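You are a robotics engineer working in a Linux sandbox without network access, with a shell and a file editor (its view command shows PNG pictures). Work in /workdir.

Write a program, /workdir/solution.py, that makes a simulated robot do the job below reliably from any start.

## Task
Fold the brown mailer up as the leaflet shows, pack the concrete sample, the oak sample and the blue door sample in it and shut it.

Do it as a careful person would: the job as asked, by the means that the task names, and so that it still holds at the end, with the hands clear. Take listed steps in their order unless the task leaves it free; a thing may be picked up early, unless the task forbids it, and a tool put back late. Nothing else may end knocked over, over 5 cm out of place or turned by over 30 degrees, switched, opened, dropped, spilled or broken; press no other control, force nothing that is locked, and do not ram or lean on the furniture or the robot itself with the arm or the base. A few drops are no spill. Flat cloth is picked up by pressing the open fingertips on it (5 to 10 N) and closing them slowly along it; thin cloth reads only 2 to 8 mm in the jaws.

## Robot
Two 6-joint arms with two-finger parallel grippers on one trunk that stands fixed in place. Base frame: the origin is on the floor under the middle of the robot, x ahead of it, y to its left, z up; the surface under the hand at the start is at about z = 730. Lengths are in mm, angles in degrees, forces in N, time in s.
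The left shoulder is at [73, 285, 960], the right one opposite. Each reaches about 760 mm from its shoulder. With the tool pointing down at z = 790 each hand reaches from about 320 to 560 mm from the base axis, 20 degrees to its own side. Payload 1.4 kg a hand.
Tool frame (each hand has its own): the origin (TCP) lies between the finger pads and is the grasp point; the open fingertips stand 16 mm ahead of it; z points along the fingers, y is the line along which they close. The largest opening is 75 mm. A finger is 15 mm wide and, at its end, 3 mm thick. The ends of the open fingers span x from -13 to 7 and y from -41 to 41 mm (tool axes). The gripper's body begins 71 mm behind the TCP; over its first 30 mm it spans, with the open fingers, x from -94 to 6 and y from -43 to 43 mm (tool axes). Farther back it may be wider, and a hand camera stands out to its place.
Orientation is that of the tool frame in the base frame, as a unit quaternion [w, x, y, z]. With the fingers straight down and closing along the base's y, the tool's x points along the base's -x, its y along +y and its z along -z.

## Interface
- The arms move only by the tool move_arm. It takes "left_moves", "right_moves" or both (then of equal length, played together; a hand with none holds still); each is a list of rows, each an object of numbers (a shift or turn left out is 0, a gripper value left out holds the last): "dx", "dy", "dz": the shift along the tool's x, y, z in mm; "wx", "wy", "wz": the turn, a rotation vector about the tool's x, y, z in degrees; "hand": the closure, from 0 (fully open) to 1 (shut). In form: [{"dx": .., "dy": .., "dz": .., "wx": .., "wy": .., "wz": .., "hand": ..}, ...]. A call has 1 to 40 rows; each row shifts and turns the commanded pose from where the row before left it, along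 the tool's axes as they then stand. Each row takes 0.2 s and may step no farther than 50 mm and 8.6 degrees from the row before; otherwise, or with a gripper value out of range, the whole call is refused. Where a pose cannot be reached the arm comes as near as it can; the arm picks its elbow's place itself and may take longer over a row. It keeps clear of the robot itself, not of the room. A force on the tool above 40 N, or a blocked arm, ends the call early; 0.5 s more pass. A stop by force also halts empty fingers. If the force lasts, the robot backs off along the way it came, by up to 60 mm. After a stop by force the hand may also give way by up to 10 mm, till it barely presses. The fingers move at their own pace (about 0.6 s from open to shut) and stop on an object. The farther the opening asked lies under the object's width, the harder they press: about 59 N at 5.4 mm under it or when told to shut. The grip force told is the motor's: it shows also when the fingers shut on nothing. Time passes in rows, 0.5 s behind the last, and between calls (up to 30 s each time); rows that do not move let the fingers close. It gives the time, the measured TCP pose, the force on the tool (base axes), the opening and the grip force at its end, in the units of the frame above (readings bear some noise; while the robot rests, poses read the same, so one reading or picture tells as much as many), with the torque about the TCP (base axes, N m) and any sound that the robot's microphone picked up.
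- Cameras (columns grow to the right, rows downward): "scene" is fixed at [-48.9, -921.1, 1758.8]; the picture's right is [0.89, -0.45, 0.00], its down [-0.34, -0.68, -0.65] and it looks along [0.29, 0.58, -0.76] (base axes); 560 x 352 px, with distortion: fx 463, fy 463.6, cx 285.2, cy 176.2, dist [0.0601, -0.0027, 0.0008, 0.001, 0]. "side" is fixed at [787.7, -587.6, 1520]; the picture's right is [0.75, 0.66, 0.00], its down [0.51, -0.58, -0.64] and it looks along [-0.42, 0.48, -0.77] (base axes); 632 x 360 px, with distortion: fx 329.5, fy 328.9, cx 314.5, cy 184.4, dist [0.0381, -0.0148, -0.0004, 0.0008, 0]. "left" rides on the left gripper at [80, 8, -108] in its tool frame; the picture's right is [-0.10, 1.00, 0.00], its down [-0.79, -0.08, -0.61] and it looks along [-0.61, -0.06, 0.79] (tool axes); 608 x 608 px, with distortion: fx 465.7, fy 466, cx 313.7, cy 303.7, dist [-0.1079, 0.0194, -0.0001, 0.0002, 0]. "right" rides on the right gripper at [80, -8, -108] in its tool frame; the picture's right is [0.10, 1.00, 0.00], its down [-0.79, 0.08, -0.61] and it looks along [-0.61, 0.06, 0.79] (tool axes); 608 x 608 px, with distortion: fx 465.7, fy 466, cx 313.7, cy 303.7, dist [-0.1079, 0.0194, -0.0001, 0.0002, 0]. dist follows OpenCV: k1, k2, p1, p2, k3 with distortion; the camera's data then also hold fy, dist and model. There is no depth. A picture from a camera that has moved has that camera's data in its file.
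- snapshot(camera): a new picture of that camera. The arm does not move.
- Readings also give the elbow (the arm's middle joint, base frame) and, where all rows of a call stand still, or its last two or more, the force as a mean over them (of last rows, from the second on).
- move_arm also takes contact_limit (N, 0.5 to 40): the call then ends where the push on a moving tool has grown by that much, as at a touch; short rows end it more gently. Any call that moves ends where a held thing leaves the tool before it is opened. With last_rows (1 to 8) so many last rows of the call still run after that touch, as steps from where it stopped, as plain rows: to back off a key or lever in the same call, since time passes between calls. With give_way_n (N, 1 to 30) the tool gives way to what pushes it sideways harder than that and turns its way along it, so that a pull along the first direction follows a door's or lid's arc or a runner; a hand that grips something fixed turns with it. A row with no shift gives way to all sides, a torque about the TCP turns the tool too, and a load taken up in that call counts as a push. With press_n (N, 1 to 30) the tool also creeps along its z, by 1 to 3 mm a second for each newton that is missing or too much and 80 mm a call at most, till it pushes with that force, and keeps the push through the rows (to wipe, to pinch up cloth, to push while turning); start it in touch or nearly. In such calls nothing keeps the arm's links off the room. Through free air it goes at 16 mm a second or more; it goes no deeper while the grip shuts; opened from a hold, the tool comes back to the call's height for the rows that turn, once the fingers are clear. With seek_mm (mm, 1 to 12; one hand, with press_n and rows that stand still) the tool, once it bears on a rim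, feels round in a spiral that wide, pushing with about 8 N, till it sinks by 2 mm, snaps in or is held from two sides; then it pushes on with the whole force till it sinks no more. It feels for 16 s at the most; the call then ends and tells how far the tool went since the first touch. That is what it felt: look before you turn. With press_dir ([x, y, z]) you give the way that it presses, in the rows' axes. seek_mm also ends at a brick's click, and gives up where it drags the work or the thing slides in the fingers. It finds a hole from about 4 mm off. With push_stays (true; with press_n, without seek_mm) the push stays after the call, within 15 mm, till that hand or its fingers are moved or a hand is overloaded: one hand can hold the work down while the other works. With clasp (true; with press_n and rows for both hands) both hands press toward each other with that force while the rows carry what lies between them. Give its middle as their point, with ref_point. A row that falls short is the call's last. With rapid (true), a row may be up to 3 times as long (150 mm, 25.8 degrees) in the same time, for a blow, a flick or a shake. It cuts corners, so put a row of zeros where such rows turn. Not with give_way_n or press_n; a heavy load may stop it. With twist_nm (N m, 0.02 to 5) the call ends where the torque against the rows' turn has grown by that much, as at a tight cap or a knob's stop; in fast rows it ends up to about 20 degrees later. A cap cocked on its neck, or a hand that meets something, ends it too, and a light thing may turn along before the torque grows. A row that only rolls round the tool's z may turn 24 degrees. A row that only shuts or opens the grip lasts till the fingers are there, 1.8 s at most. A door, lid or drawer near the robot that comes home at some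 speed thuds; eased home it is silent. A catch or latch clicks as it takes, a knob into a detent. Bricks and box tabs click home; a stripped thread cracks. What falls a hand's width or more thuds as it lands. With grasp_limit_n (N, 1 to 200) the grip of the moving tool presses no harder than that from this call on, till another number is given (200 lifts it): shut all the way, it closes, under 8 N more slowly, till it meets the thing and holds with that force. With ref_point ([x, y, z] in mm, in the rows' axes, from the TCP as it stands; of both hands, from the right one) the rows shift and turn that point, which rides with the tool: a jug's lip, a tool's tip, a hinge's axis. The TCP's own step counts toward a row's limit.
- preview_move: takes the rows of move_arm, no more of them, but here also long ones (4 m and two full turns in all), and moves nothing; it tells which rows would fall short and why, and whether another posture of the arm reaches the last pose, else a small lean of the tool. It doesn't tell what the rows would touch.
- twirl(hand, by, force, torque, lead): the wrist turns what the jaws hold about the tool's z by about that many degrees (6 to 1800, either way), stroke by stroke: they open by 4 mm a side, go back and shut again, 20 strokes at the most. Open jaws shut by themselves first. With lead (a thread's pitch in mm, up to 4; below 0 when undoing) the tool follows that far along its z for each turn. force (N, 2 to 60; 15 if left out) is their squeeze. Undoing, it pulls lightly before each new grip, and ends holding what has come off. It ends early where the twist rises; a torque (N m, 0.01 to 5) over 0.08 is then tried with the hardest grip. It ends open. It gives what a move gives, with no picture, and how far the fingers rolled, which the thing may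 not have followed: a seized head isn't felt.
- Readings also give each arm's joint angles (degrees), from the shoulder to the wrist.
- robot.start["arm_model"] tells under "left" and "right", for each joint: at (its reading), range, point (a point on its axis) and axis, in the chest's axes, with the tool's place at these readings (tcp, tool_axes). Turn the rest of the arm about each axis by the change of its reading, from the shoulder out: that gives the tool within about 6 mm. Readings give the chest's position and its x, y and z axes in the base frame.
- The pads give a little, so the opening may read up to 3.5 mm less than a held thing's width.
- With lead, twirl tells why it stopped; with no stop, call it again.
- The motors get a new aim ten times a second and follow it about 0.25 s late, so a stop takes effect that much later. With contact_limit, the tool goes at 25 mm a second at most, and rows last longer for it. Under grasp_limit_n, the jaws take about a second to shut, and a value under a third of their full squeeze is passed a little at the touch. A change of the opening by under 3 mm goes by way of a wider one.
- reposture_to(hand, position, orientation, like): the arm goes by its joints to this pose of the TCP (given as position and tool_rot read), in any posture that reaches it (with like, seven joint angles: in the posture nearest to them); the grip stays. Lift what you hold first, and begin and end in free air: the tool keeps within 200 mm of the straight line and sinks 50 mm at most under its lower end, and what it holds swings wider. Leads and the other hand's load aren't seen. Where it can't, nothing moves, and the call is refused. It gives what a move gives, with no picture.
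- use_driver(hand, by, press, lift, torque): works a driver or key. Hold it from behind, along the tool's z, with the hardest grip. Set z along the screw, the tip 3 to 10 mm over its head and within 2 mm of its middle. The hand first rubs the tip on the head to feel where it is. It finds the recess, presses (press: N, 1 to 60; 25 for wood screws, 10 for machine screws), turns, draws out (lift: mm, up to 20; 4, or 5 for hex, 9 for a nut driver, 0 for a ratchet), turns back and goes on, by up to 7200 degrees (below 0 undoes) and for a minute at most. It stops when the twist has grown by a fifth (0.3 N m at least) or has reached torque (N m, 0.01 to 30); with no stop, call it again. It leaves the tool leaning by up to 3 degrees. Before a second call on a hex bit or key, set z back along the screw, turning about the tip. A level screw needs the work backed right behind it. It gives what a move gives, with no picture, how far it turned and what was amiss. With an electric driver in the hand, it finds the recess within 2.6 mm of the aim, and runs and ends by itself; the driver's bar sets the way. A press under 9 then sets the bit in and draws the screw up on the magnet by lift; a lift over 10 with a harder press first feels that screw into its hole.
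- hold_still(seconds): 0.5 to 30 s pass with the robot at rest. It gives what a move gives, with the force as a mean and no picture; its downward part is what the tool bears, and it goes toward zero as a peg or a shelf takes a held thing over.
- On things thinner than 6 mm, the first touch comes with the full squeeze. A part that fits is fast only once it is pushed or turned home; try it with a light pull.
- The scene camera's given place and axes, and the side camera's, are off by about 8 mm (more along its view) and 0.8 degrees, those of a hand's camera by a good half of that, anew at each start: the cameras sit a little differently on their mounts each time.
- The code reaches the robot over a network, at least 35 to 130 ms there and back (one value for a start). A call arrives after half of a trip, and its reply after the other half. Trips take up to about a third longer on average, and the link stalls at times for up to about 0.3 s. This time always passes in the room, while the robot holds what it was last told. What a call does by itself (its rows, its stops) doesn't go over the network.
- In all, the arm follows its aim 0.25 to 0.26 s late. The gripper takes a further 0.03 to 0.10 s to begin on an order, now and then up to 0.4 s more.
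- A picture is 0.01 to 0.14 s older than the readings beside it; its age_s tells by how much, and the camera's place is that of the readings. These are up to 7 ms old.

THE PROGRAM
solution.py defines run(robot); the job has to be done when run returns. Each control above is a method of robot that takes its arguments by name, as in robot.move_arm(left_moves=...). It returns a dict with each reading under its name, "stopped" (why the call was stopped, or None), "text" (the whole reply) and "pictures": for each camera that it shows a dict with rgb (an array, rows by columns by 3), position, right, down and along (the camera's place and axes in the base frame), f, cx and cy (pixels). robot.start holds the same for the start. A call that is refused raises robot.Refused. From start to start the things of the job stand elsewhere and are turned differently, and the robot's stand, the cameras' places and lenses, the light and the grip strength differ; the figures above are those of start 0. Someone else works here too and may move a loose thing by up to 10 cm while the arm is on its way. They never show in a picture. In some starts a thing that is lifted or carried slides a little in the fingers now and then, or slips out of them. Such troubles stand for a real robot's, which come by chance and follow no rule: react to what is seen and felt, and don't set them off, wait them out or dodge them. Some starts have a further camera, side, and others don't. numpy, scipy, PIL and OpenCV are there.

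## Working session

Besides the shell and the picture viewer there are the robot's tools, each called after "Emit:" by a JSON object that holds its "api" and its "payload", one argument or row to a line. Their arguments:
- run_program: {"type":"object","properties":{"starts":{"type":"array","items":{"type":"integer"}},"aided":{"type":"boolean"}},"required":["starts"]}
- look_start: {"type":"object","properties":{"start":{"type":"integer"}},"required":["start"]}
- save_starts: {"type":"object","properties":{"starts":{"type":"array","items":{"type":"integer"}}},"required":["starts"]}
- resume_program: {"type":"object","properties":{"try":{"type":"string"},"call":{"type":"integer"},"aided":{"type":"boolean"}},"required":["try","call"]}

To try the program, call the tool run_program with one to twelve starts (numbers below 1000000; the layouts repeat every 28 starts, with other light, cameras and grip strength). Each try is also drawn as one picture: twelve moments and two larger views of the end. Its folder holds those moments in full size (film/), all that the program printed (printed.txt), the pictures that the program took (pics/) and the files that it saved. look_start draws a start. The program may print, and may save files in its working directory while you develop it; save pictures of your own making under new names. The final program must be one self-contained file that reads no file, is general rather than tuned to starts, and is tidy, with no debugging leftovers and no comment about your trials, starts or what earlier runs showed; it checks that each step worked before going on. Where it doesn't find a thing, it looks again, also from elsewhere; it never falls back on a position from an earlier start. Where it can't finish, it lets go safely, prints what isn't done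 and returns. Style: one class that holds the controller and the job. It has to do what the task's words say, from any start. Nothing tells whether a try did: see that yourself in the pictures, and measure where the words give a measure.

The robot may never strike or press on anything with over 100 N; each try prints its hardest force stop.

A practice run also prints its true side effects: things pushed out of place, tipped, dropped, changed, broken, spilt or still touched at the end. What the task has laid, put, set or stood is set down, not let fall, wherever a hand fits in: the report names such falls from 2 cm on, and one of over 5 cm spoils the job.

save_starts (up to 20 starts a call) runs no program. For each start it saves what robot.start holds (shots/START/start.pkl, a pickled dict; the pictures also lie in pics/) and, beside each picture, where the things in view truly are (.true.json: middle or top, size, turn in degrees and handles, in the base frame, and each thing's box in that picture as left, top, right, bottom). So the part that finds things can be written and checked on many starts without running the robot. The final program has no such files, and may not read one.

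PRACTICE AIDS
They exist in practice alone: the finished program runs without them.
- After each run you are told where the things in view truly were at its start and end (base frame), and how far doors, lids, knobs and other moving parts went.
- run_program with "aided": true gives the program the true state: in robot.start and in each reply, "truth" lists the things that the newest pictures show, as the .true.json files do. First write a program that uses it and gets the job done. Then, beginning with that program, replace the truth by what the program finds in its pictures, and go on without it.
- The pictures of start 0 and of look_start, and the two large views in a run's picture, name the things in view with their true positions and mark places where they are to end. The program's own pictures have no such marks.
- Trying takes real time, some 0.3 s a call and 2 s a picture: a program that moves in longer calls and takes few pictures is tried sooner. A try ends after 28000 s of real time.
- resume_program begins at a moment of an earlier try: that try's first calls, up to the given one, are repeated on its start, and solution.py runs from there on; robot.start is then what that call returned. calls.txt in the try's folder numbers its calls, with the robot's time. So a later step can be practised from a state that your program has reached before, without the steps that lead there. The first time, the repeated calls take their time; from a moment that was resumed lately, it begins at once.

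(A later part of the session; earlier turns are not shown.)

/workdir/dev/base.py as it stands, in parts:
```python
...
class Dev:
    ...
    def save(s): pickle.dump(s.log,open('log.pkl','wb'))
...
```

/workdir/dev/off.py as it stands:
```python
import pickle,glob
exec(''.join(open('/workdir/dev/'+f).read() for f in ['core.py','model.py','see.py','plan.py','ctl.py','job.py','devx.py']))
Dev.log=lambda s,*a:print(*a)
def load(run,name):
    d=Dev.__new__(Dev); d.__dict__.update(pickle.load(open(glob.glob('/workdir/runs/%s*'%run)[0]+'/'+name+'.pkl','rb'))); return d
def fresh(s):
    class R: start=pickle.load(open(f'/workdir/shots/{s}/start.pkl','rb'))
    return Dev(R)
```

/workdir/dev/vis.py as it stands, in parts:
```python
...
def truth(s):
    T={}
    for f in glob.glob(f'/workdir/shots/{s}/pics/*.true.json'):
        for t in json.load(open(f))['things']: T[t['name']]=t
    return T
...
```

```bash
cd /workdir/runs && for s in 71 62; do echo "== $s"; awk '/STEP fold the left front ear/{f=1} f{print} /STEP fold the right front/{exit}' 073_start$s/log.txt | grep -vE "watch_from" | cut -c1-170; done; echo; for d in 069_* 071_* 073_*; do echo -n "$d "; grep "MARK ears" $d/log.txt | python3 -c "
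import sys,ast
for l in sys.stdin:
    d=ast.literal_eval(l[l.index('{'):]); print({k:d[k] for k in ('front','back','Lfe','Rfe','Lbe','Rbe')},end='')
print()"; done
```

```text
== 71
438 STEP fold the left front ear in
444    hold>press_on>fly r(-10 -160 65) e(0 0 1) F(2 0 0) w0  
446    fold_ear>hold>press_on r(-8 -157 0) e(-3 -7 -5) F(-1 -1 21) w0 Rt=1 
450    fold_ear>fly l(-98 183 51) e(-2 0 -2) F(-3 -1 2) w0  
452    fold_ear l(-96 138 23) e(-1 1 -0) F(0 1 -0) w0  
456    fold_ear>follow l(-43 62 34) e(2 1 2) F(-2 0 1) w0 front=79 Lfe=28 
462      
463    fold_ear>follow l(-22 103 31) e(-2 -1 -2) F(-1 -0 -2) w0 Lfe=32 
464    fold_ear l(-19 116 33) e(-1 -0 0) F(1 -0 -0) w0 Lfe=36 
467    fold_ear>lift_off l(-28 136 97) e(-0 1 -2) F(2 1 1) w0 r(-11 -163 74) e(0 -1 -0) F(0 1 -2) w0 box(4 -10 1)  
477 LOOK 13 [ 443.3 -101.5  -29.8] off [  3.3 -10.3   0.8] n [0.] front=79-0 Lfe=36+52 back=69+2
477 STEP fold the right front ear in
== 62
436 STEP fold the left front ear in
442    hold>press_on>fly r(-10 -160 65) e(0 0 1) F(0 -1 0) w0  
445    fold_ear>hold>press_on r(-7 -156 1) e(-2 -6 -4) F(-1 0 21) w0 Rt=1 
448    fold_ear>fly l(-88 188 53) e(0 0 0) F(-1 -0 1) w0  
450    fold_ear l(-89 142 23) e(-1 -0 -0) F(3 1 -2) w0  
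454    fold_ear>follow l(-42 63 30) e(3 3 -2) F(3 0 -0) w0 front=76 Lfe=149 
459      
461    fold_ear>follow l(-20 105 31) e(-1 1 -2) F(-2 -0 -1) w0 Lfe=92 
462    fold_ear l(-18 116 32) e(-0 0 -0) F(-5 -2 0) w0 Lfe=87 
465    fold_ear>lift_off l(-28 135 98) e(-0 -0 -1) F(3 1 0) w0 r(-11 -163 72) e(0 -1 -2) F(1 1 -1) w0  
475 LOOK 12 [ 442.1 -100.6  -30. ] off [-5.8  1.9  0. ] n [0.2] front=76+0 back=69+1 Lfe=87+3
475 STEP fold the right front ear in

069_start41 {'front': 76, 'back': 69, 'Lfe': 71, 'Rfe': 89, 'Lbe': 90, 'Rbe': 89}
069_start42 {'front': 75, 'back': 69, 'Lfe': 70, 'Rfe': 87, 'Lbe': 89, 'Rbe': 90}
069_start43 {'front': 76, 'back': 68, 'Lfe': 72, 'Rfe': 89, 'Lbe': 92, 'Rbe': 89}
069_start44 {'front': 74, 'back': 69, 'Lfe': 71, 'Rfe': 89, 'Lbe': 89, 'Rbe': 89}
069_start45 {'front': 73, 'back': 70, 'Lfe': 72, 'Rfe': 88, 'Lbe': 90, 'Rbe': 90}
069_start46 {'front': 74, 'back': 69, 'Lfe': 71, 'Rfe': 90, 'Lbe': 89, 'Rbe': 89}
069_start47 {'front': 75, 'back': 70, 'Lfe': 71, 'Rfe': 90, 'Lbe': 89, 'Rbe': 91}
069_start49 {'front': 75, 'back': 68, 'Lfe': 71, 'Rfe': 89, 'Lbe': 90, 'Rbe': 89}
069_start51 {'front': 74, 'back': 68, 'Lfe': 70, 'Rfe': 88, 'Lbe': 89, 'Rbe': 89}
069_start53 {'front': 76, 'back': 69, 'Lfe': 71, 'Rfe': 87, 'Lbe': 92, 'Rbe': 90}
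069_start56 {'front': 76, 'back': 70, 'Lfe': 72, 'Rfe': 88, 'Lbe': 90, 'Rbe': 90}
069_start78 {'front': 75, 'back': 70, 'Lfe': 72, 'Rfe': 88, 'Lbe': 89, 'Rbe': 90}
071_start33 {'front': 77, 'back': 68, 'Lfe': 69, 'Rfe': 89, 'Lbe': 91, 'Rbe': 90}
071_start38 {'front': 74, 'back': 69, 'Lfe': 70, 'Rfe': 88, 'Lbe': 90, 'Rbe': 91}
071_start40 {'front': 74, 'back': 68, 'Lfe': 70, 'Rfe': 90, 'Lbe': 91, 'Rbe': 90}
071_start44 {'front': 74, 'back': 69, 'Lfe': 71, 'Rfe': 90, 'Lbe': 89, 'Rbe': 90}
071_start51 {'front': 73, 'back': 69, 'Lfe': 70, 'Rfe': 89, 'Lbe': 89, 'Rbe': 90}
071_start52 {'front': 75, 'back': 68, 'Lfe': 70, 'Rfe': 88, 'Lbe': 89, 'Rbe': 89}
071_start54 {'front': 76, 'back': 69, 'Lfe': 70, 'Rfe': 90, 'Lbe': 90, 'Rbe': 90}
071_start55 {'front': 75, 'back': 69, 'Lfe': 71, 'Rfe': 88, 'Lbe': 90, 'Rbe': 90}
071_start57 {'front': 76, 'back': 69, 'Lfe': 71, 'Rfe': 88, 'Lbe': 91, 'Rbe': 90}
071_start58 {'front': 75, 'back': 68, 'Lfe': 70, 'Rfe': 86, 'Lbe': 89, 'Rbe': 90}
071_start59 {'front': 75, 'back': 69, 'Lfe': 71, 'Rfe': 89, 'Lbe': 90, 'Rbe': 90}
071_start60 {'front': 74, 'back': 69, 'Lfe': 70, 'Rfe': 89, 'Lbe': 90, 'Rbe': 89}
073_start44 {'front': 74, 'back': 69, 'Lfe': 71, 'Rfe': 88, 'Lbe': 90, 'Rbe': 89}
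073_start51 {'front': 73, 'back': 69, 'Lfe': 70, 'Rfe': 89, 'Lbe': 89, 'Rbe': 89}
073_start62 {'front': 75, 'back': 68, 'Lfe': 70, 'Rfe': 88, 'Lbe': 91, 'Rbe': 90}
073_start63 {'front': 74, 'back': 69, 'Lfe': 70, 'Rfe': 90, 'Lbe': 91, 'Rbe': 89}
073_start64 {'front': 76, 'back': 70, 'Lfe': 70, 'Rfe': 89, 'Lbe': 90, 'Rbe': 88}
073_start69 {'front': 75, 'back': 69, 'Lfe': 71, 'Rfe': 89, 'Lbe': 91, 'Rbe': 91}
073_start71 {'front': 78, 'back': 69, 'Lfe': 36, 'Rfe': 89, 'Lbe': 93, 'Rbe': 89}
073_start73 {'front': 76, 'back': 68, 'Lfe': 70, 'Rfe': 88, 'Lbe': 91, 'Rbe': 89}
073_start75 {'front': 75, 'back': 69, 'Lfe': 70, 'Rfe': 89, 'Lbe': 91, 'Rbe': 90}
073_start77 {'front': 76, 'back': 69, 'Lfe': 69, 'Rfe': 90, 'Lbe': 91, 'Rbe': 90}
073_start93 {'front': 74, 'back': 69, 'Lfe': 70, 'Rfe': 88, 'Lbe': 92, 'Rbe': 89}
073_start95 {'front': 76, 'back': 69, 'Lfe': 70, 'Rfe': 89, 'Lbe': 92, 'Rbe': 90}
```

```bash
cd /workdir/runs && grep -E "sight|blank" 073_start71/log.txt | grep -v watch_from | cut -c1-330 | awk '/sights/{print; next} {printf "%s:%s ", substr($3,1,1), $4}'; echo; for d in 069_* 071_* 073_*; do echo -n "$d "; awk '/MARK ears/{f=1} f&&/LOOK/{print; exit}' $d/log.txt | sed 's/.*off \(\[[^]]*\]\).*/\1/' | tr '\n' ' '; grep -h " sights " $d/log.txt | tail -1 | python3 -c "
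import sys,re
import numpy as np
for l in sys.stdin:
    m=np.array(re.findall(r'\[([^]]*)\]',l)[1].split(),float); print(len(m),m[:2],'rms %.1f max %.1f'%(np.sqrt((m[2:]**2).mean()),m[2:].max()),end='')
print()"; done
```

```text
[:475. l:393 r:258 l:251 l:175 l:264 l:213 l:175 r:147 r:184 r:201 r:152 r:183 l:398 r:247 62 sights [7, 7] [1.5 1.2 3.1 1.5 2.8 2.9 3.  2.  2.9 1.4 1.4 1.9 1.9 1.9 2.4 1.4] [ 473.5 -141.6  -37.1] [ 474.1 -140.5  -37.2]
s:{'front': l:139 l:77 l:76 l:23 l:60 l:40 l:116 l:134 l:270 r:199 l:158 l:152 l:145 r:134 r:129 r:138 l:267 r:199 205 sights [5, 5] [1.6 1.3 3.9 2.3 2.9 3.3 2.9 1.5 2.7 1.1 1.7 2.1 2.  2.  3.1 1.8 2.8 1.7 2.4 5.9 2.8 3.  2.7 1.2 2.1 1.5] [ 473.5 -142.2  -37.3] [ 474.1 -140.9  -37.3] [ 387.8 -103.6  -97.5] [ 388.4 -102.1  -97.4]
l:19 l:19 l:11 
069_start41 [-2.6 -3.3 -0. ] 26 [1.2 1.3] rms 2.0 max 3.3
069_start42 [-4.  -0.3  0.2] 26 [1.  0.9] rms 2.1 max 3.0
069_start43 [-2.8 -6.9  0.7] 26 [0.7 0.6] rms 2.9 max 5.4
069_start44 [-3.2 -1.5 -0.3] 26 [1.2 0.8] rms 2.1 max 3.2
069_start45 [-2.7  1.3  0.1] 26 [0.4 0.4] rms 2.3 max 3.9
069_start46 [-0.9  4.1  0.4] 26 [1.  0.8] rms 2.3 max 4.5
069_start47 [-4.4 -0.9 -0.7] 26 [0.3 0.5] rms 1.7 max 2.5
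069_start49 [ 0.2 -0.1  0.6] 26 [0.6 0.6] rms 2.0 max 3.0
069_start51 [-0.9 -1.9 -0.4] 26 [0.5 0.6] rms 2.2 max 2.9
069_start53 [-0.8  6.7 -0. ] 26 [1.7 1.7] rms 2.0 max 2.9
069_start56 [-5.4 -1.7  0.2] 26 [1.4 1.4] rms 2.4 max 4.4
069_start78 [-2.5 -1.6  0.5] 26 [0.5 0.3] rms 2.2 max 3.7
071_start33 [-1.4  3.4  0.6] 26 [0.7 0.7] rms 1.8 max 3.0
071_start38 [-1.9  3.  -0.6] 26 [1.3 0.9] rms 1.8 max 3.1
071_start40 [-2.5  0.6 -0.4] 26 [0.9 0.7] rms 2.3 max 4.0
071_start44 [-3.4 -0.9 -0.4] 26 [1.1 0.8] rms 2.1 max 3.1
071_start51 [-1.5 -2.2  0.3] 26 [0.7 0.6] rms 2.2 max 3.1
071_start52 [-0.2  0.8  0.9] 26 [0.2 0.2] rms 2.0 max 3.2
071_start54 [-0.   4.1  0.9] 26 [1.3 1.4] rms 1.9 max 2.9
071_start55 [-4.1  2.   0.1] 26 [1.1 1.1] rms 2.0 max 2.8
071_start57 [-4.7  2.8 -0. ] 26 [0.4 0.5] rms 1.9 max 3.0
071_start58 [-0.6 -0.5 -0.1] 26 [0.8 0.9] rms 2.1 max 3.3
071_start59 [-1.1 -1.7 -0.2] 26 [0.2 0.4] rms 2.0 max 3.7
071_start60 [-2.8 -0.7  0.5] 26 [0.3 0.3] rms 2.4 max 3.6
073_start44 [-2.5 -1.4 -0.3] 26 [1.1 0.8] rms 2.1 max 3.4
073_start51 [-1.  -2.3  0.3] 26 [0.6 0.8] rms 2.3 max 3.6
073_start62 [-4.4  4.5 -0.4] 24 [0.8 0.7] rms 2.2 max 2.9
073_start63 [-0.3 -2.3  0.2] 26 [1.3 1.4] rms 1.9 max 3.3
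073_start64 [-2.6  0.1  0. ] 26 [0.5 0.5] rms 1.7 max 2.7
073_start69 [-2.7  4.4  0.3] 26 [0.8 0.9] rms 2.2 max 4.5
073_start71 [ -2.7 -10.2   0.3] 26 [1.6 1.3] rms 2.7 max 5.9
073_start73 [-4.2  0.4 -0.6] 26 [0.7 0.7] rms 2.3 max 3.1
073_start75 [-6.8 -0.7 -0.3] 26 [0.8 0.8] rms 1.8 max 3.3
073_start77 [ 2.4 -3.6 -0.3] 26 [0.4 0.6] rms 1.7 max 2.9
073_start93 [-1.5  2.2  0.1] 25 [0.9 0.7] rms 2.0 max 2.9
073_start95 [ 1.4 -3.4  0.6] 26 [1.7 1.5] rms 2.1 max 3.5
```

```bash
cd /workdir/runs && grep -nE "aside|nudge|STOP|close |SAMPLES" 073_start69/log.txt | cut -c1-200; echo; grep -nE "aside|nudge|STOP|close |SAMPLES" 073_start51/log.txt | cut -c1-200; ls /workdir/shots/13 /workdir/shots/13/pics 073_start69 | head -70 | tr '\n' ' '
```

```text
37:76 SAMPLES | concrete 2,-5/1 0.79 0.31 0.04 | oak -0,-5/0 0.82 0.29 0.27 | blue -1,-4/0 0.83 0.28 0.00
39:76 aside oak [340.5 133.   15. ] 37 (0, 14, 0) [360.  210.  -16.7]
41:89 close oak [340.5 133.   14.2] -0,-5/-1 0.87
45:95    set_aside>transfer l(76 404 46) e(1 1 -0) F(2 -1 -2) w47  
49:99    clear_one>set_aside l(76 403 35) e(0 -0 -1) F(0 1 -1) w52  
50:100    set_aside>close_look>fly l(58 416 92) e(0 0 -1) F(2 -2 -1) w69  
51:100 close oak [361.5 208.  -16.7] 0,-6/-1 0.89
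52:100 aside concrete [607.  148.   24.8] 30 (0, 28, 0) [576.  180.  -13.1]
54:102 close concrete [608.5 148.   24.8] 4,-5/1 0.78
58:109    set_aside>transfer l(267 303 43) e(-2 1 -3) F(-0 0 -1) w48  
62:113    clear_one>set_aside l(268 302 35) e(-0 1 -1) F(1 -1 -1) w51  
63:114    set_aside>close_look>fly l(235 325 84) e(1 -0 -1) F(2 -1 -0) w68  
64:114 close concrete [576.  179.5 -13.1] 3,-4/1 0.83
401:814 SAMPLES | concrete 2,-4/-0 0.82 0.25 0.20 | oak 0,-5/0 0.83 0.35 0.30 | blue -1,-5/-1 0.85 0.29 0.06
403:826 close concrete [578.5 176.  166.5] 6,-8/0 0.82
416:848 close oak [362.  209.  164.2] 1,-5/0 0.87
435:880 STOP stopped in row 11 (left hand): the force on the tool passed its limit at 52 N (the readings are from after the stop); the commanded pose is now the measured one
443:900 SAMPLES | blue -0,-4/-1 0.84 0.11 0.00
451:920 STOP stopped in row 11 (left hand): the force on the tool passed its limit at 44 N (the readings are from after the stop); the commanded pose is now the measured one
459:939 SAMPLES | blue -1,-5/-1 0.85 0.11 0.01
460:939 nudge blue [495. 283.  90.] [-55.  -95.3   0. ] [np.float64(39.642764559743924), np.float64(46.95882116659599)]
462:950    nudge>drag>press_on l(104 320 16) e(-0 0 -2) F(3 1 11) w0  
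463:953    set_aside>nudge>drag l(43 220 17) e(-3 1 -1) F(-1 0 9) w0  
464:954    nudge>drag>lift_off l(45 218 68) e(-1 -1 -0) F(0 0 -1) w0  
465:958    set_aside>find_samples>watch_from l(-197 198 249) e(0 -1 -1) F(-0 2 0) w75  
466:961    set_aside>find_samples>watch_from l(-116 286 255) e(-1 0 -1) F(0 -2 1) w75  
467:964    set_aside>find_samples>watch_from l(-77 200 479) e(1 1 -2) F(-0 -0 -2) w75  
468:970    set_aside>find_samples>watch_from l(-96 379 262) e(-1 -1 0) F(-1 -1 -1) w75  
469:970 SAMPLES | blue 1,-5/0 0.77 0.11 0.02
478:990 close blue [435.  179.   91.5] 0,-8/0 0.89

37:80 SAMPLES | concrete -2,2/-0 0.87 0.33 0.27 | oak -3,1/0 0.82 0.49 0.49 | blue -2,2/-2 0.82 0.33
39:80 aside blue [394.   82.5 100.5] 59 (180, 28, 0) [ 360.   210.  -196.7]
41:91 close blue [395.   82.5 102. ] -1,2/0 0.84
45:98    set_aside>transfer l(-371 130 46) e(-1 -2 0) F(1 1 -0) w47  
49:102    clear_one>set_aside l(-371 131 36) e(-1 0 0) F(-0 0 -1) w52  
50:103    set_aside>close_look>fly l(-398 101 84) e(1 2 -1) F(1 1 -0) w69  
51:103 close blue [ 358.   211.5 -196.7] -3,2/-1 0.79
52:103 aside concrete [249.  104.   60.8] 19 (180, 28, 0) [ 456.   210.  -192.8]
54:108 close concrete [250.5 103.   60. ] -0,1/-1 0.91
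58:116    set_aside>transfer l(-330 215 45) e(-0 -3 -1) F(-2 -1 -0) w47  
62:120    clear_one>set_aside l(-329 218 35) e(1 -0 -1) F(-1 -1 -1) w52  
63:121    set_aside>close_look>fly l(-356 185 86) e(0 1 0) F(1 2 -1) w69  
64:121 close concrete [ 454.   210.  -192.8] 0,1/-1 0.67
65:121 aside oak [547.  176.   67.5] 15 (0, 28, 0) [552.  190.  -12.6]
67:125 close oak [551.  176.   67.5] 1,1/0 0.87
71:132    set_aside>transfer l(-271 295 44) e(-1 -2 -2) F(2 2 -1) w47  
75:136    clear_one>set_aside l(-271 296 36) e(0 -0 -0) F(-1 -2 -2) w52  
76:138    set_aside>close_look>fly l(-296 264 87) e(0 0 1) F(2 2 -1) w69  
77:138 close oak [546.5 191.  -12.6] -0,1/0 0.80
426:856 SAMPLES | concrete -2,1/0 0.63 0.31 0.29 | oak -1,2/1 0.79 0.51 0.44 | blue 0,1/-0 0.74 0.22
428:868 close concrete [453.  209.  -12.8] -1,0/-1 0.59
441:889 close oak [546.  191.5 168. ] -1,2/1 0.85
461:922 close blue [359.  211.  163.5] -2,1/-0 0.79
480:962 SAMPLES | blue -2,0/-0 0.74
489:981 close blue [355.5 213.5 163.5] -2,2/-0 0.76
/workdir/shots/13: pics start.pkl  /workdir/shots/13/pics: 000_left.json 000_left.png 000_left.true.json 000_right.json 000_right.png 000_right.true.json 000_scene.json 000_scene.png 000_scene.true.json 000_side.json 000_side.png 000_side.true.json  073_start69: bent.pkl calls.txt cleared.pkl ears.pkl film.png flat.pkl front.pkl inside0841.pkl inside0861.pkl inside1005.pkl inside1008.pkl left.pkl log.txt look01.pkl look02.pkl look03.pkl look04.pkl look05.pkl look06.pkl look07.pkl look08.pkl look09.pkl look10.pkl look11.pkl look12.pkl look13.pkl look14.pkl look15.pkl look16.pkl look17.pkl look18.pkl look19.pkl look20.pkl look21.pkl look22.pkl look23.pkl look24.pkl look25.pkl look26.pkl look27.pkl look28.pkl look29.pkl look30.pkl look31.pkl look32.pkl look33.pkl look34.pkl look35.pkl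 look36.pkl look37.pkl look38.pkl 
```

Emit:
{"api": "look_start", "payload": {
  "start": 13
}}

```text
time: 0.0
left_position: [368.7, 144.1, 941.7]
left_tool_rot: [0.003, 0.001, 1.0, 0.0]
left_contact_force: [0.9, 0.4, 0.0]
left_ft_torque: [0.01, 0.0, 0.0]
left_grip_width: 75.0
left_grasp_force: 0.1
left_joint angles: [23.9, 25.3, 0.0, 82.2, 72.2, 90.1, 23.8]
left_elbow: [182.2, 243.9, 1198.0]
right_position: [304.0, -137.8, 1013.9]
right_tool_rot: [0.0, -0.001, 1.0, 0.002]
right_contact_force: [-0.3, 0.9, 0.3]
right_ft_torque: [-0.01, -0.01, -0.05]
right_grip_width: 74.8
right_grasp_force: 0.1
right_joint angles: [29.3, 13.3, 0.0, 82.0, 84.7, 89.8, 29.2]
right_elbow: [129.6, -258.9, 1216.5]
chest position: [-0.0, 0.1, 959.9]
chest axes: [[1.0, 0.0, 0.0], [0.0, 1.0, 0.0], [0.0, 0.0, 1.0]]
pictures: runs/074_start13/pics/000_scene.png, runs/074_start13/pics/000_right.png, runs/074_start13/pics/000_left.png, runs/074_start13/pics/000_side.png
```

```bash
cd /workdir/runs/074_start13/pics && python3 -c "
from PIL import Image
a=Image.open('000_scene.png');b=Image.open('000_side.png');print(a.size,b.size)
im=Image.new('RGB',(a.width+b.width,max(a.height,b.height)));im.paste(a,(0,0));im.paste(b,(a.width,0));im.save('/tmp/a.png')"
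cd /workdir/dev && cat > c.py <<'E'
import vis,numpy as np
for k in range(28):
    T=vis.truth(k)
    o=[]
    for n,t in T.items():
        if any(w in n for w in('spout','tap','lever')) and 'centre' in t: o.append('%s %s %s y%d'%(n[-6:],np.round(t['centre']).astype(int),np.round(t.get('size',0)).astype(int),t.get('yaw',0)))
    s=[ '%s(%d,%d)'%(n[:2],*t['centre'][:2]) for n,t in T.items() if n.startswith(('concrete','oak','blue')) and t['centre'][1]>215]
    print(k,*o,'|',*s)
E
python c.py
```

```text
(560, 352) (632, 360)
0 |
1 | bl(414,224)
2 | oa(457,250)
3 t bush [350 425 747] [34 34 35] y-90 | co(453,296) oa(617,293)
4 | bl(256,253)
5 |
6 m ring [320 425 736] [42 42 13] y-90 t bush [250 425 747] [34 34 35] y-90  spout [459 487 842] [ 25 134 216] y50 | bl(433,324)
7 | co(428,236)
8 t bush [350 325 747] [34 34 35] y-90 m ring [420 325 736] [42 42 13] y-90  spout [559 387 842] [ 25 134 216] y50 |
9 m ring [370 325 736] [42 42 13] y-90 |
10 | oa(262,218)
11 t bush [350 325 747] [34 34 35] y-90  spout [559 387 842] [ 25 134 216] y50 | co(398,241)
12 |
13 t bush [300 375 747] [34 34 35] y-90 m ring [370 375 736] [42 42 13] y-90  spout [509 437 842] [ 25 134 216] y50 | bl(496,288)
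14 | co(257,238)
15 t bush [300 425 747] [34 34 35] y-90  spout [509 487 842] [ 25 134 216] y50 m ring [370 425 736] [42 42 13] y-90 | co(298,233) oa(405,235) bl(513,235)
16 t bush [250 325 747] [34 34 35] y-90 m ring [320 325 736] [42 42 13] y-90 |
17  spout [509 387 842] [ 25 134 216] y50 t bush [300 325 747] [34 34 35] y-90 m ring [370 325 736] [42 42 13] y-90 |
18 t bush [300 425 747] [34 34 35] y-90  spout [509 487 842] [ 25 134 216] y50 |
19 t bush [350 425 747] [34 34 35] y-90 | co(376,306) oa(504,248)
20 t bush [407 124 747] [34 34 35] y-135 |
21 t bush [350 425 747] [34 34 35] y-90  spout [559 487 842] [ 25 134 216] y50 m ring [420 425 736] [42 42 13] y-90 | co(354,264)
22 |
23 t bush [250 275 747] [34 34 35] y-90 m ring [320 275 736] [42 42 13] y-90  spout [459 337 842] [ 25 134 216] y50 |
24 | bl(333,278)
25 | co(289,223)
26 t bush [350 425 747] [34 34 35] y-90 m ring [420 425 736] [42 42 13] y-90 | oa(463,336) bl(572,264)
27  spout [459 437 842] [ 25 134 216] y50 m ring [320 375 736] [42 42 13] y-90 t bush [250 375 747] [34 34 35] y-90 | oa(433,278)
```

View /tmp/a.png

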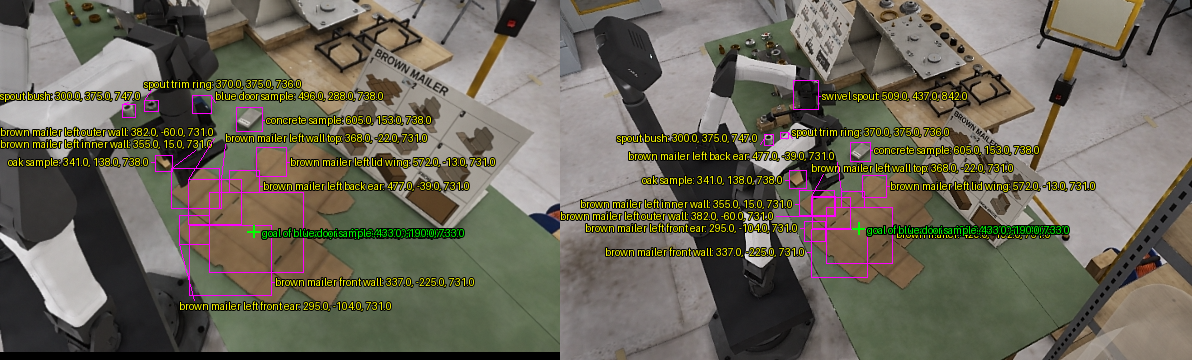

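```bash
cd /workdir/dev && cat > c.py <<'E'
exec(open('off.py').read())
for run in ('073_start51','071_start51','069_start51','073_start69'):
    L=[]
    for f in glob.glob('/workdir/runs/%s/*.pkl'%run):
        if 'look' in f: continue
        d=pickle.load(open(f,'rb')); t=d.get('_t') or float(re.findall(r'(\d+)\.pkl',f)[0])
        s=d['things'].get('swivel spout')
        L.append((t,f.split('/')[-1][:-4],s and (*s['centre'],s['yaw'])))
    last=None
    print(run)
    for t,n,s in sorted(L):
        if s!=last: print('  ',round(t),n,s,'after',prev if last else ''); last=s
        prev=n
E
python c.py; sed -n '426,490p' /workdir/runs/073_start51/log.txt | cut -c1-150 | grep -v watch_from
```

```text
073_start51
   65 sighted (459.0, 337.0, 842.0, 50.0) after 
   828 left (462.0, 344.0, 842.0, 57.0) after right
071_start51
   69 sighted (459.0, 337.0, 842.0, 50.0) after 
   843 left (464.0, 346.0, 842.0, 59.0) after right
069_start51
   67 sighted (459.0, 337.0, 842.0, 50.0) after 
073_start69
   75 samples0075 (509.0, 437.0, 842.0, 50.0) after 
   899 samples0899 (507.0, 435.0, 841.0, 46.0) after inside0861
   939 samples0939 (508.0, 436.0, 842.0, 48.0) after samples0899
856 SAMPLES | concrete -2,1/0 0.63 0.31 0.29 | oak -1,2/1 0.79 0.51 0.44 | blue 0,1/-0 0.74 0.22
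868    grasp>close_look>fly l(27 257 86) e(1 -1 1) F(1 1 1) w69  
868 close concrete [453.  209.  -12.8] -1,0/-1 0.59
869    transfer>grasp l(68 248 30) e(-1 -0 -0) F(-2 1 1) w69  
870    transfer>grasp l(68 247 7) e(-0 -1 1) F(0 -0 1) w69  
872    transfer>grasp l(68 248 6) e(-0 0 -0) F(0 -0 2) w47  
876    put_in>transfer l(2 -37 120) e(-1 0 -1) F(-3 5 -1) w47  
878    transfer>set_sample_down l(1 -35 21) e(-2 2 0) F(1 -1 0) w47  
880    transfer>set_sample_down l(2 -35 9) e(-1 2 0) F(1 -2 5) w47  
880    transfer>set_sample_down l(2 -36 9) e(-1 1 -0) F(0 -1 0) w52  
882    pack_one>put_in l(2 -36 118) e(-1 1 -1) F(1 -1 -1) w52  
882 inside con[ -2. -32.  11.]/0/0 oak[158. 233.   8.]/-13/0 blu[-28. 253.   8.]/-16/0
886 LOOK 26 [389.2 -39.9   0.2] off [-0.2 -3.1 -0.2] n [0.1] back=86+2 front=86+1 lid=-4-3 tuck=8+4
889    grasp>close_look>fly l(119 240 87) e(0 1 2) F(2 0 1) w69  
889 close oak [546.  191.5 168. ] -1,2/1 0.85
890    transfer>grasp l(159 230 32) e(-2 -0 2) F(-2 1 0) w69  
891    transfer>grasp l(160 231 7) e(-1 0 1) F(0 0 1) w69  
893    transfer>grasp l(160 230 7) e(-1 -0 1) F(0 -1 2) w47  
898    put_in>transfer l(2 34 119) e(-1 -1 -2) F(-1 3 -0) w47  
899    transfer>set_sample_down l(3 34 22) e(-0 -1 1) F(-1 -1 1) w47  
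901    transfer>set_sample_down l(1 35 9) e(-2 0 0) F(-0 1 6) w47  
902    transfer>set_sample_down l(2 34 9) e(-1 -1 0) F(-2 2 1) w52  
903    pack_one>put_in l(4 35 117) e(1 0 -2) F(-0 1 -1) w52  
903 inside con[ -2. -32.  11.]/0/0 oak[ 0. 36. 11.]/0/0 blu[-28. 253.   8.]/-16/0
907 LOOK 27 [389.3 -39.6   0.2] off [-0.3 -3.4 -0.2] n [0.9] back=86+2 front=86+1 lid=-4-3 tuck=8+4
910    put_in>spread>fly l(2 -2 111) e(1 1 0) F(-0 1 -1) w6  
912    put_in>spread l(1 -2 11) e(0 1 0) F(0 1 1) w6  
914    put_in>spread>glide l(2 -1 12) e(1 2 1) F(-2 3 0) w51 box(-0 -4 -0)  
915    put_in>spread l(1 -2 11) e(0 1 0) F(-1 -0 0) w36  
916    put_in>spread l(-0 -2 122) e(-1 0 1) F(2 -3 -1) w36  
919 LOOK 28 [389.1 -41.1   0.2] off [-0.1 -2.9 -0.2] n [0.2] back=86+2 front=86+0 lid=-4-3 tuck=8+4
922    grasp>close_look>fly l(-64 263 86) e(1 0 0) F(0 -1 1) w69 box(-0 -3 -0)  
922 close blue [359.  211.  163.5] -2,1/-0 0.79
924    transfer>grasp l(-27 252 30) e(-1 0 -0) F(-2 1 2) w69  
925    transfer>grasp l(-26 251 6) e(0 -1 0) F(0 0 1) w69  
926    transfer>grasp l(-27 251 6) e(-0 -1 -0) F(-0 -0 0) w47  
930    put_in>transfer l(1 -2 121) e(-2 1 -0) F(-3 3 0) w47  
932    transfer>set_sample_down l(3 -5 24) e(-0 -2 3) F(-2 1 6) w47  
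933    transfer>set_sample_down l(5 -4 21) e(2 -1 12) F(-4 3 23) w47  
938    put_in>transfer l(-27 251 46) e(-1 -0 0) F(2 -1 -2) w47  
939    transfer>set_sample_down l(-28 253 18) e(-2 1 0) F(0 0 1) w47  
941    transfer>set_sample_down l(-30 253 5) e(-4 2 -1) F(-0 1 2) w47  
942    transfer>set_sample_down l(-27 252 6) e(-1 1 -0) F(-0 -0 -0) w52  
942    pack>despite_trouble l(-27 252 6) e(-1 1 -0) F(-0 -1 0) w52  
944    pack>despite_trouble l(-28 252 105) e(-2 1 -1) F(-0 0 -2) w52  
947 LOOK 29 [389.7 -40.5   0.3] off [-0.7 -3.5 -0.3] n [0.3] back=86+2 front=86+0 lid=-4-3 tuck=8+4
962 SAMPLES | blue -2,0/-0 0.74
969    put_in>spread>fly l(-1 -3 113) e(-2 0 2) F(0 -0 1) w8  
971    put_in>spread l(0 -4 13) e(-1 -1 2) F(-0 0 0) w8  
973    put_in>spread>glide l(0 -2 12) e(-1 1 1) F(-1 -1 -0) w50  
974    put_in>spread l(0 -2 12) e(-1 1 1) F(-1 -0 1) w37  
975    put_in>spread l(1 -3 121) e(0 -0 0) F(1 -0 -2) w37  
978 LOOK 30 [389.2 -41.5   0.2] off [-0.2 -2.5 -0.2] n [0.3] back=86+2 front=86+0 lid=-4-3 tuck=8+4
981    grasp>close_look>fly l(-71 265 85) e(-1 0 -1) F(0 -0 2) w68  
981 close blue [355.5 213.5 163.5] -2,2/-0 0.76
983    transfer>grasp l(-31 256 29) e(-1 1 -1) F(-1 -0 1) w68  
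```

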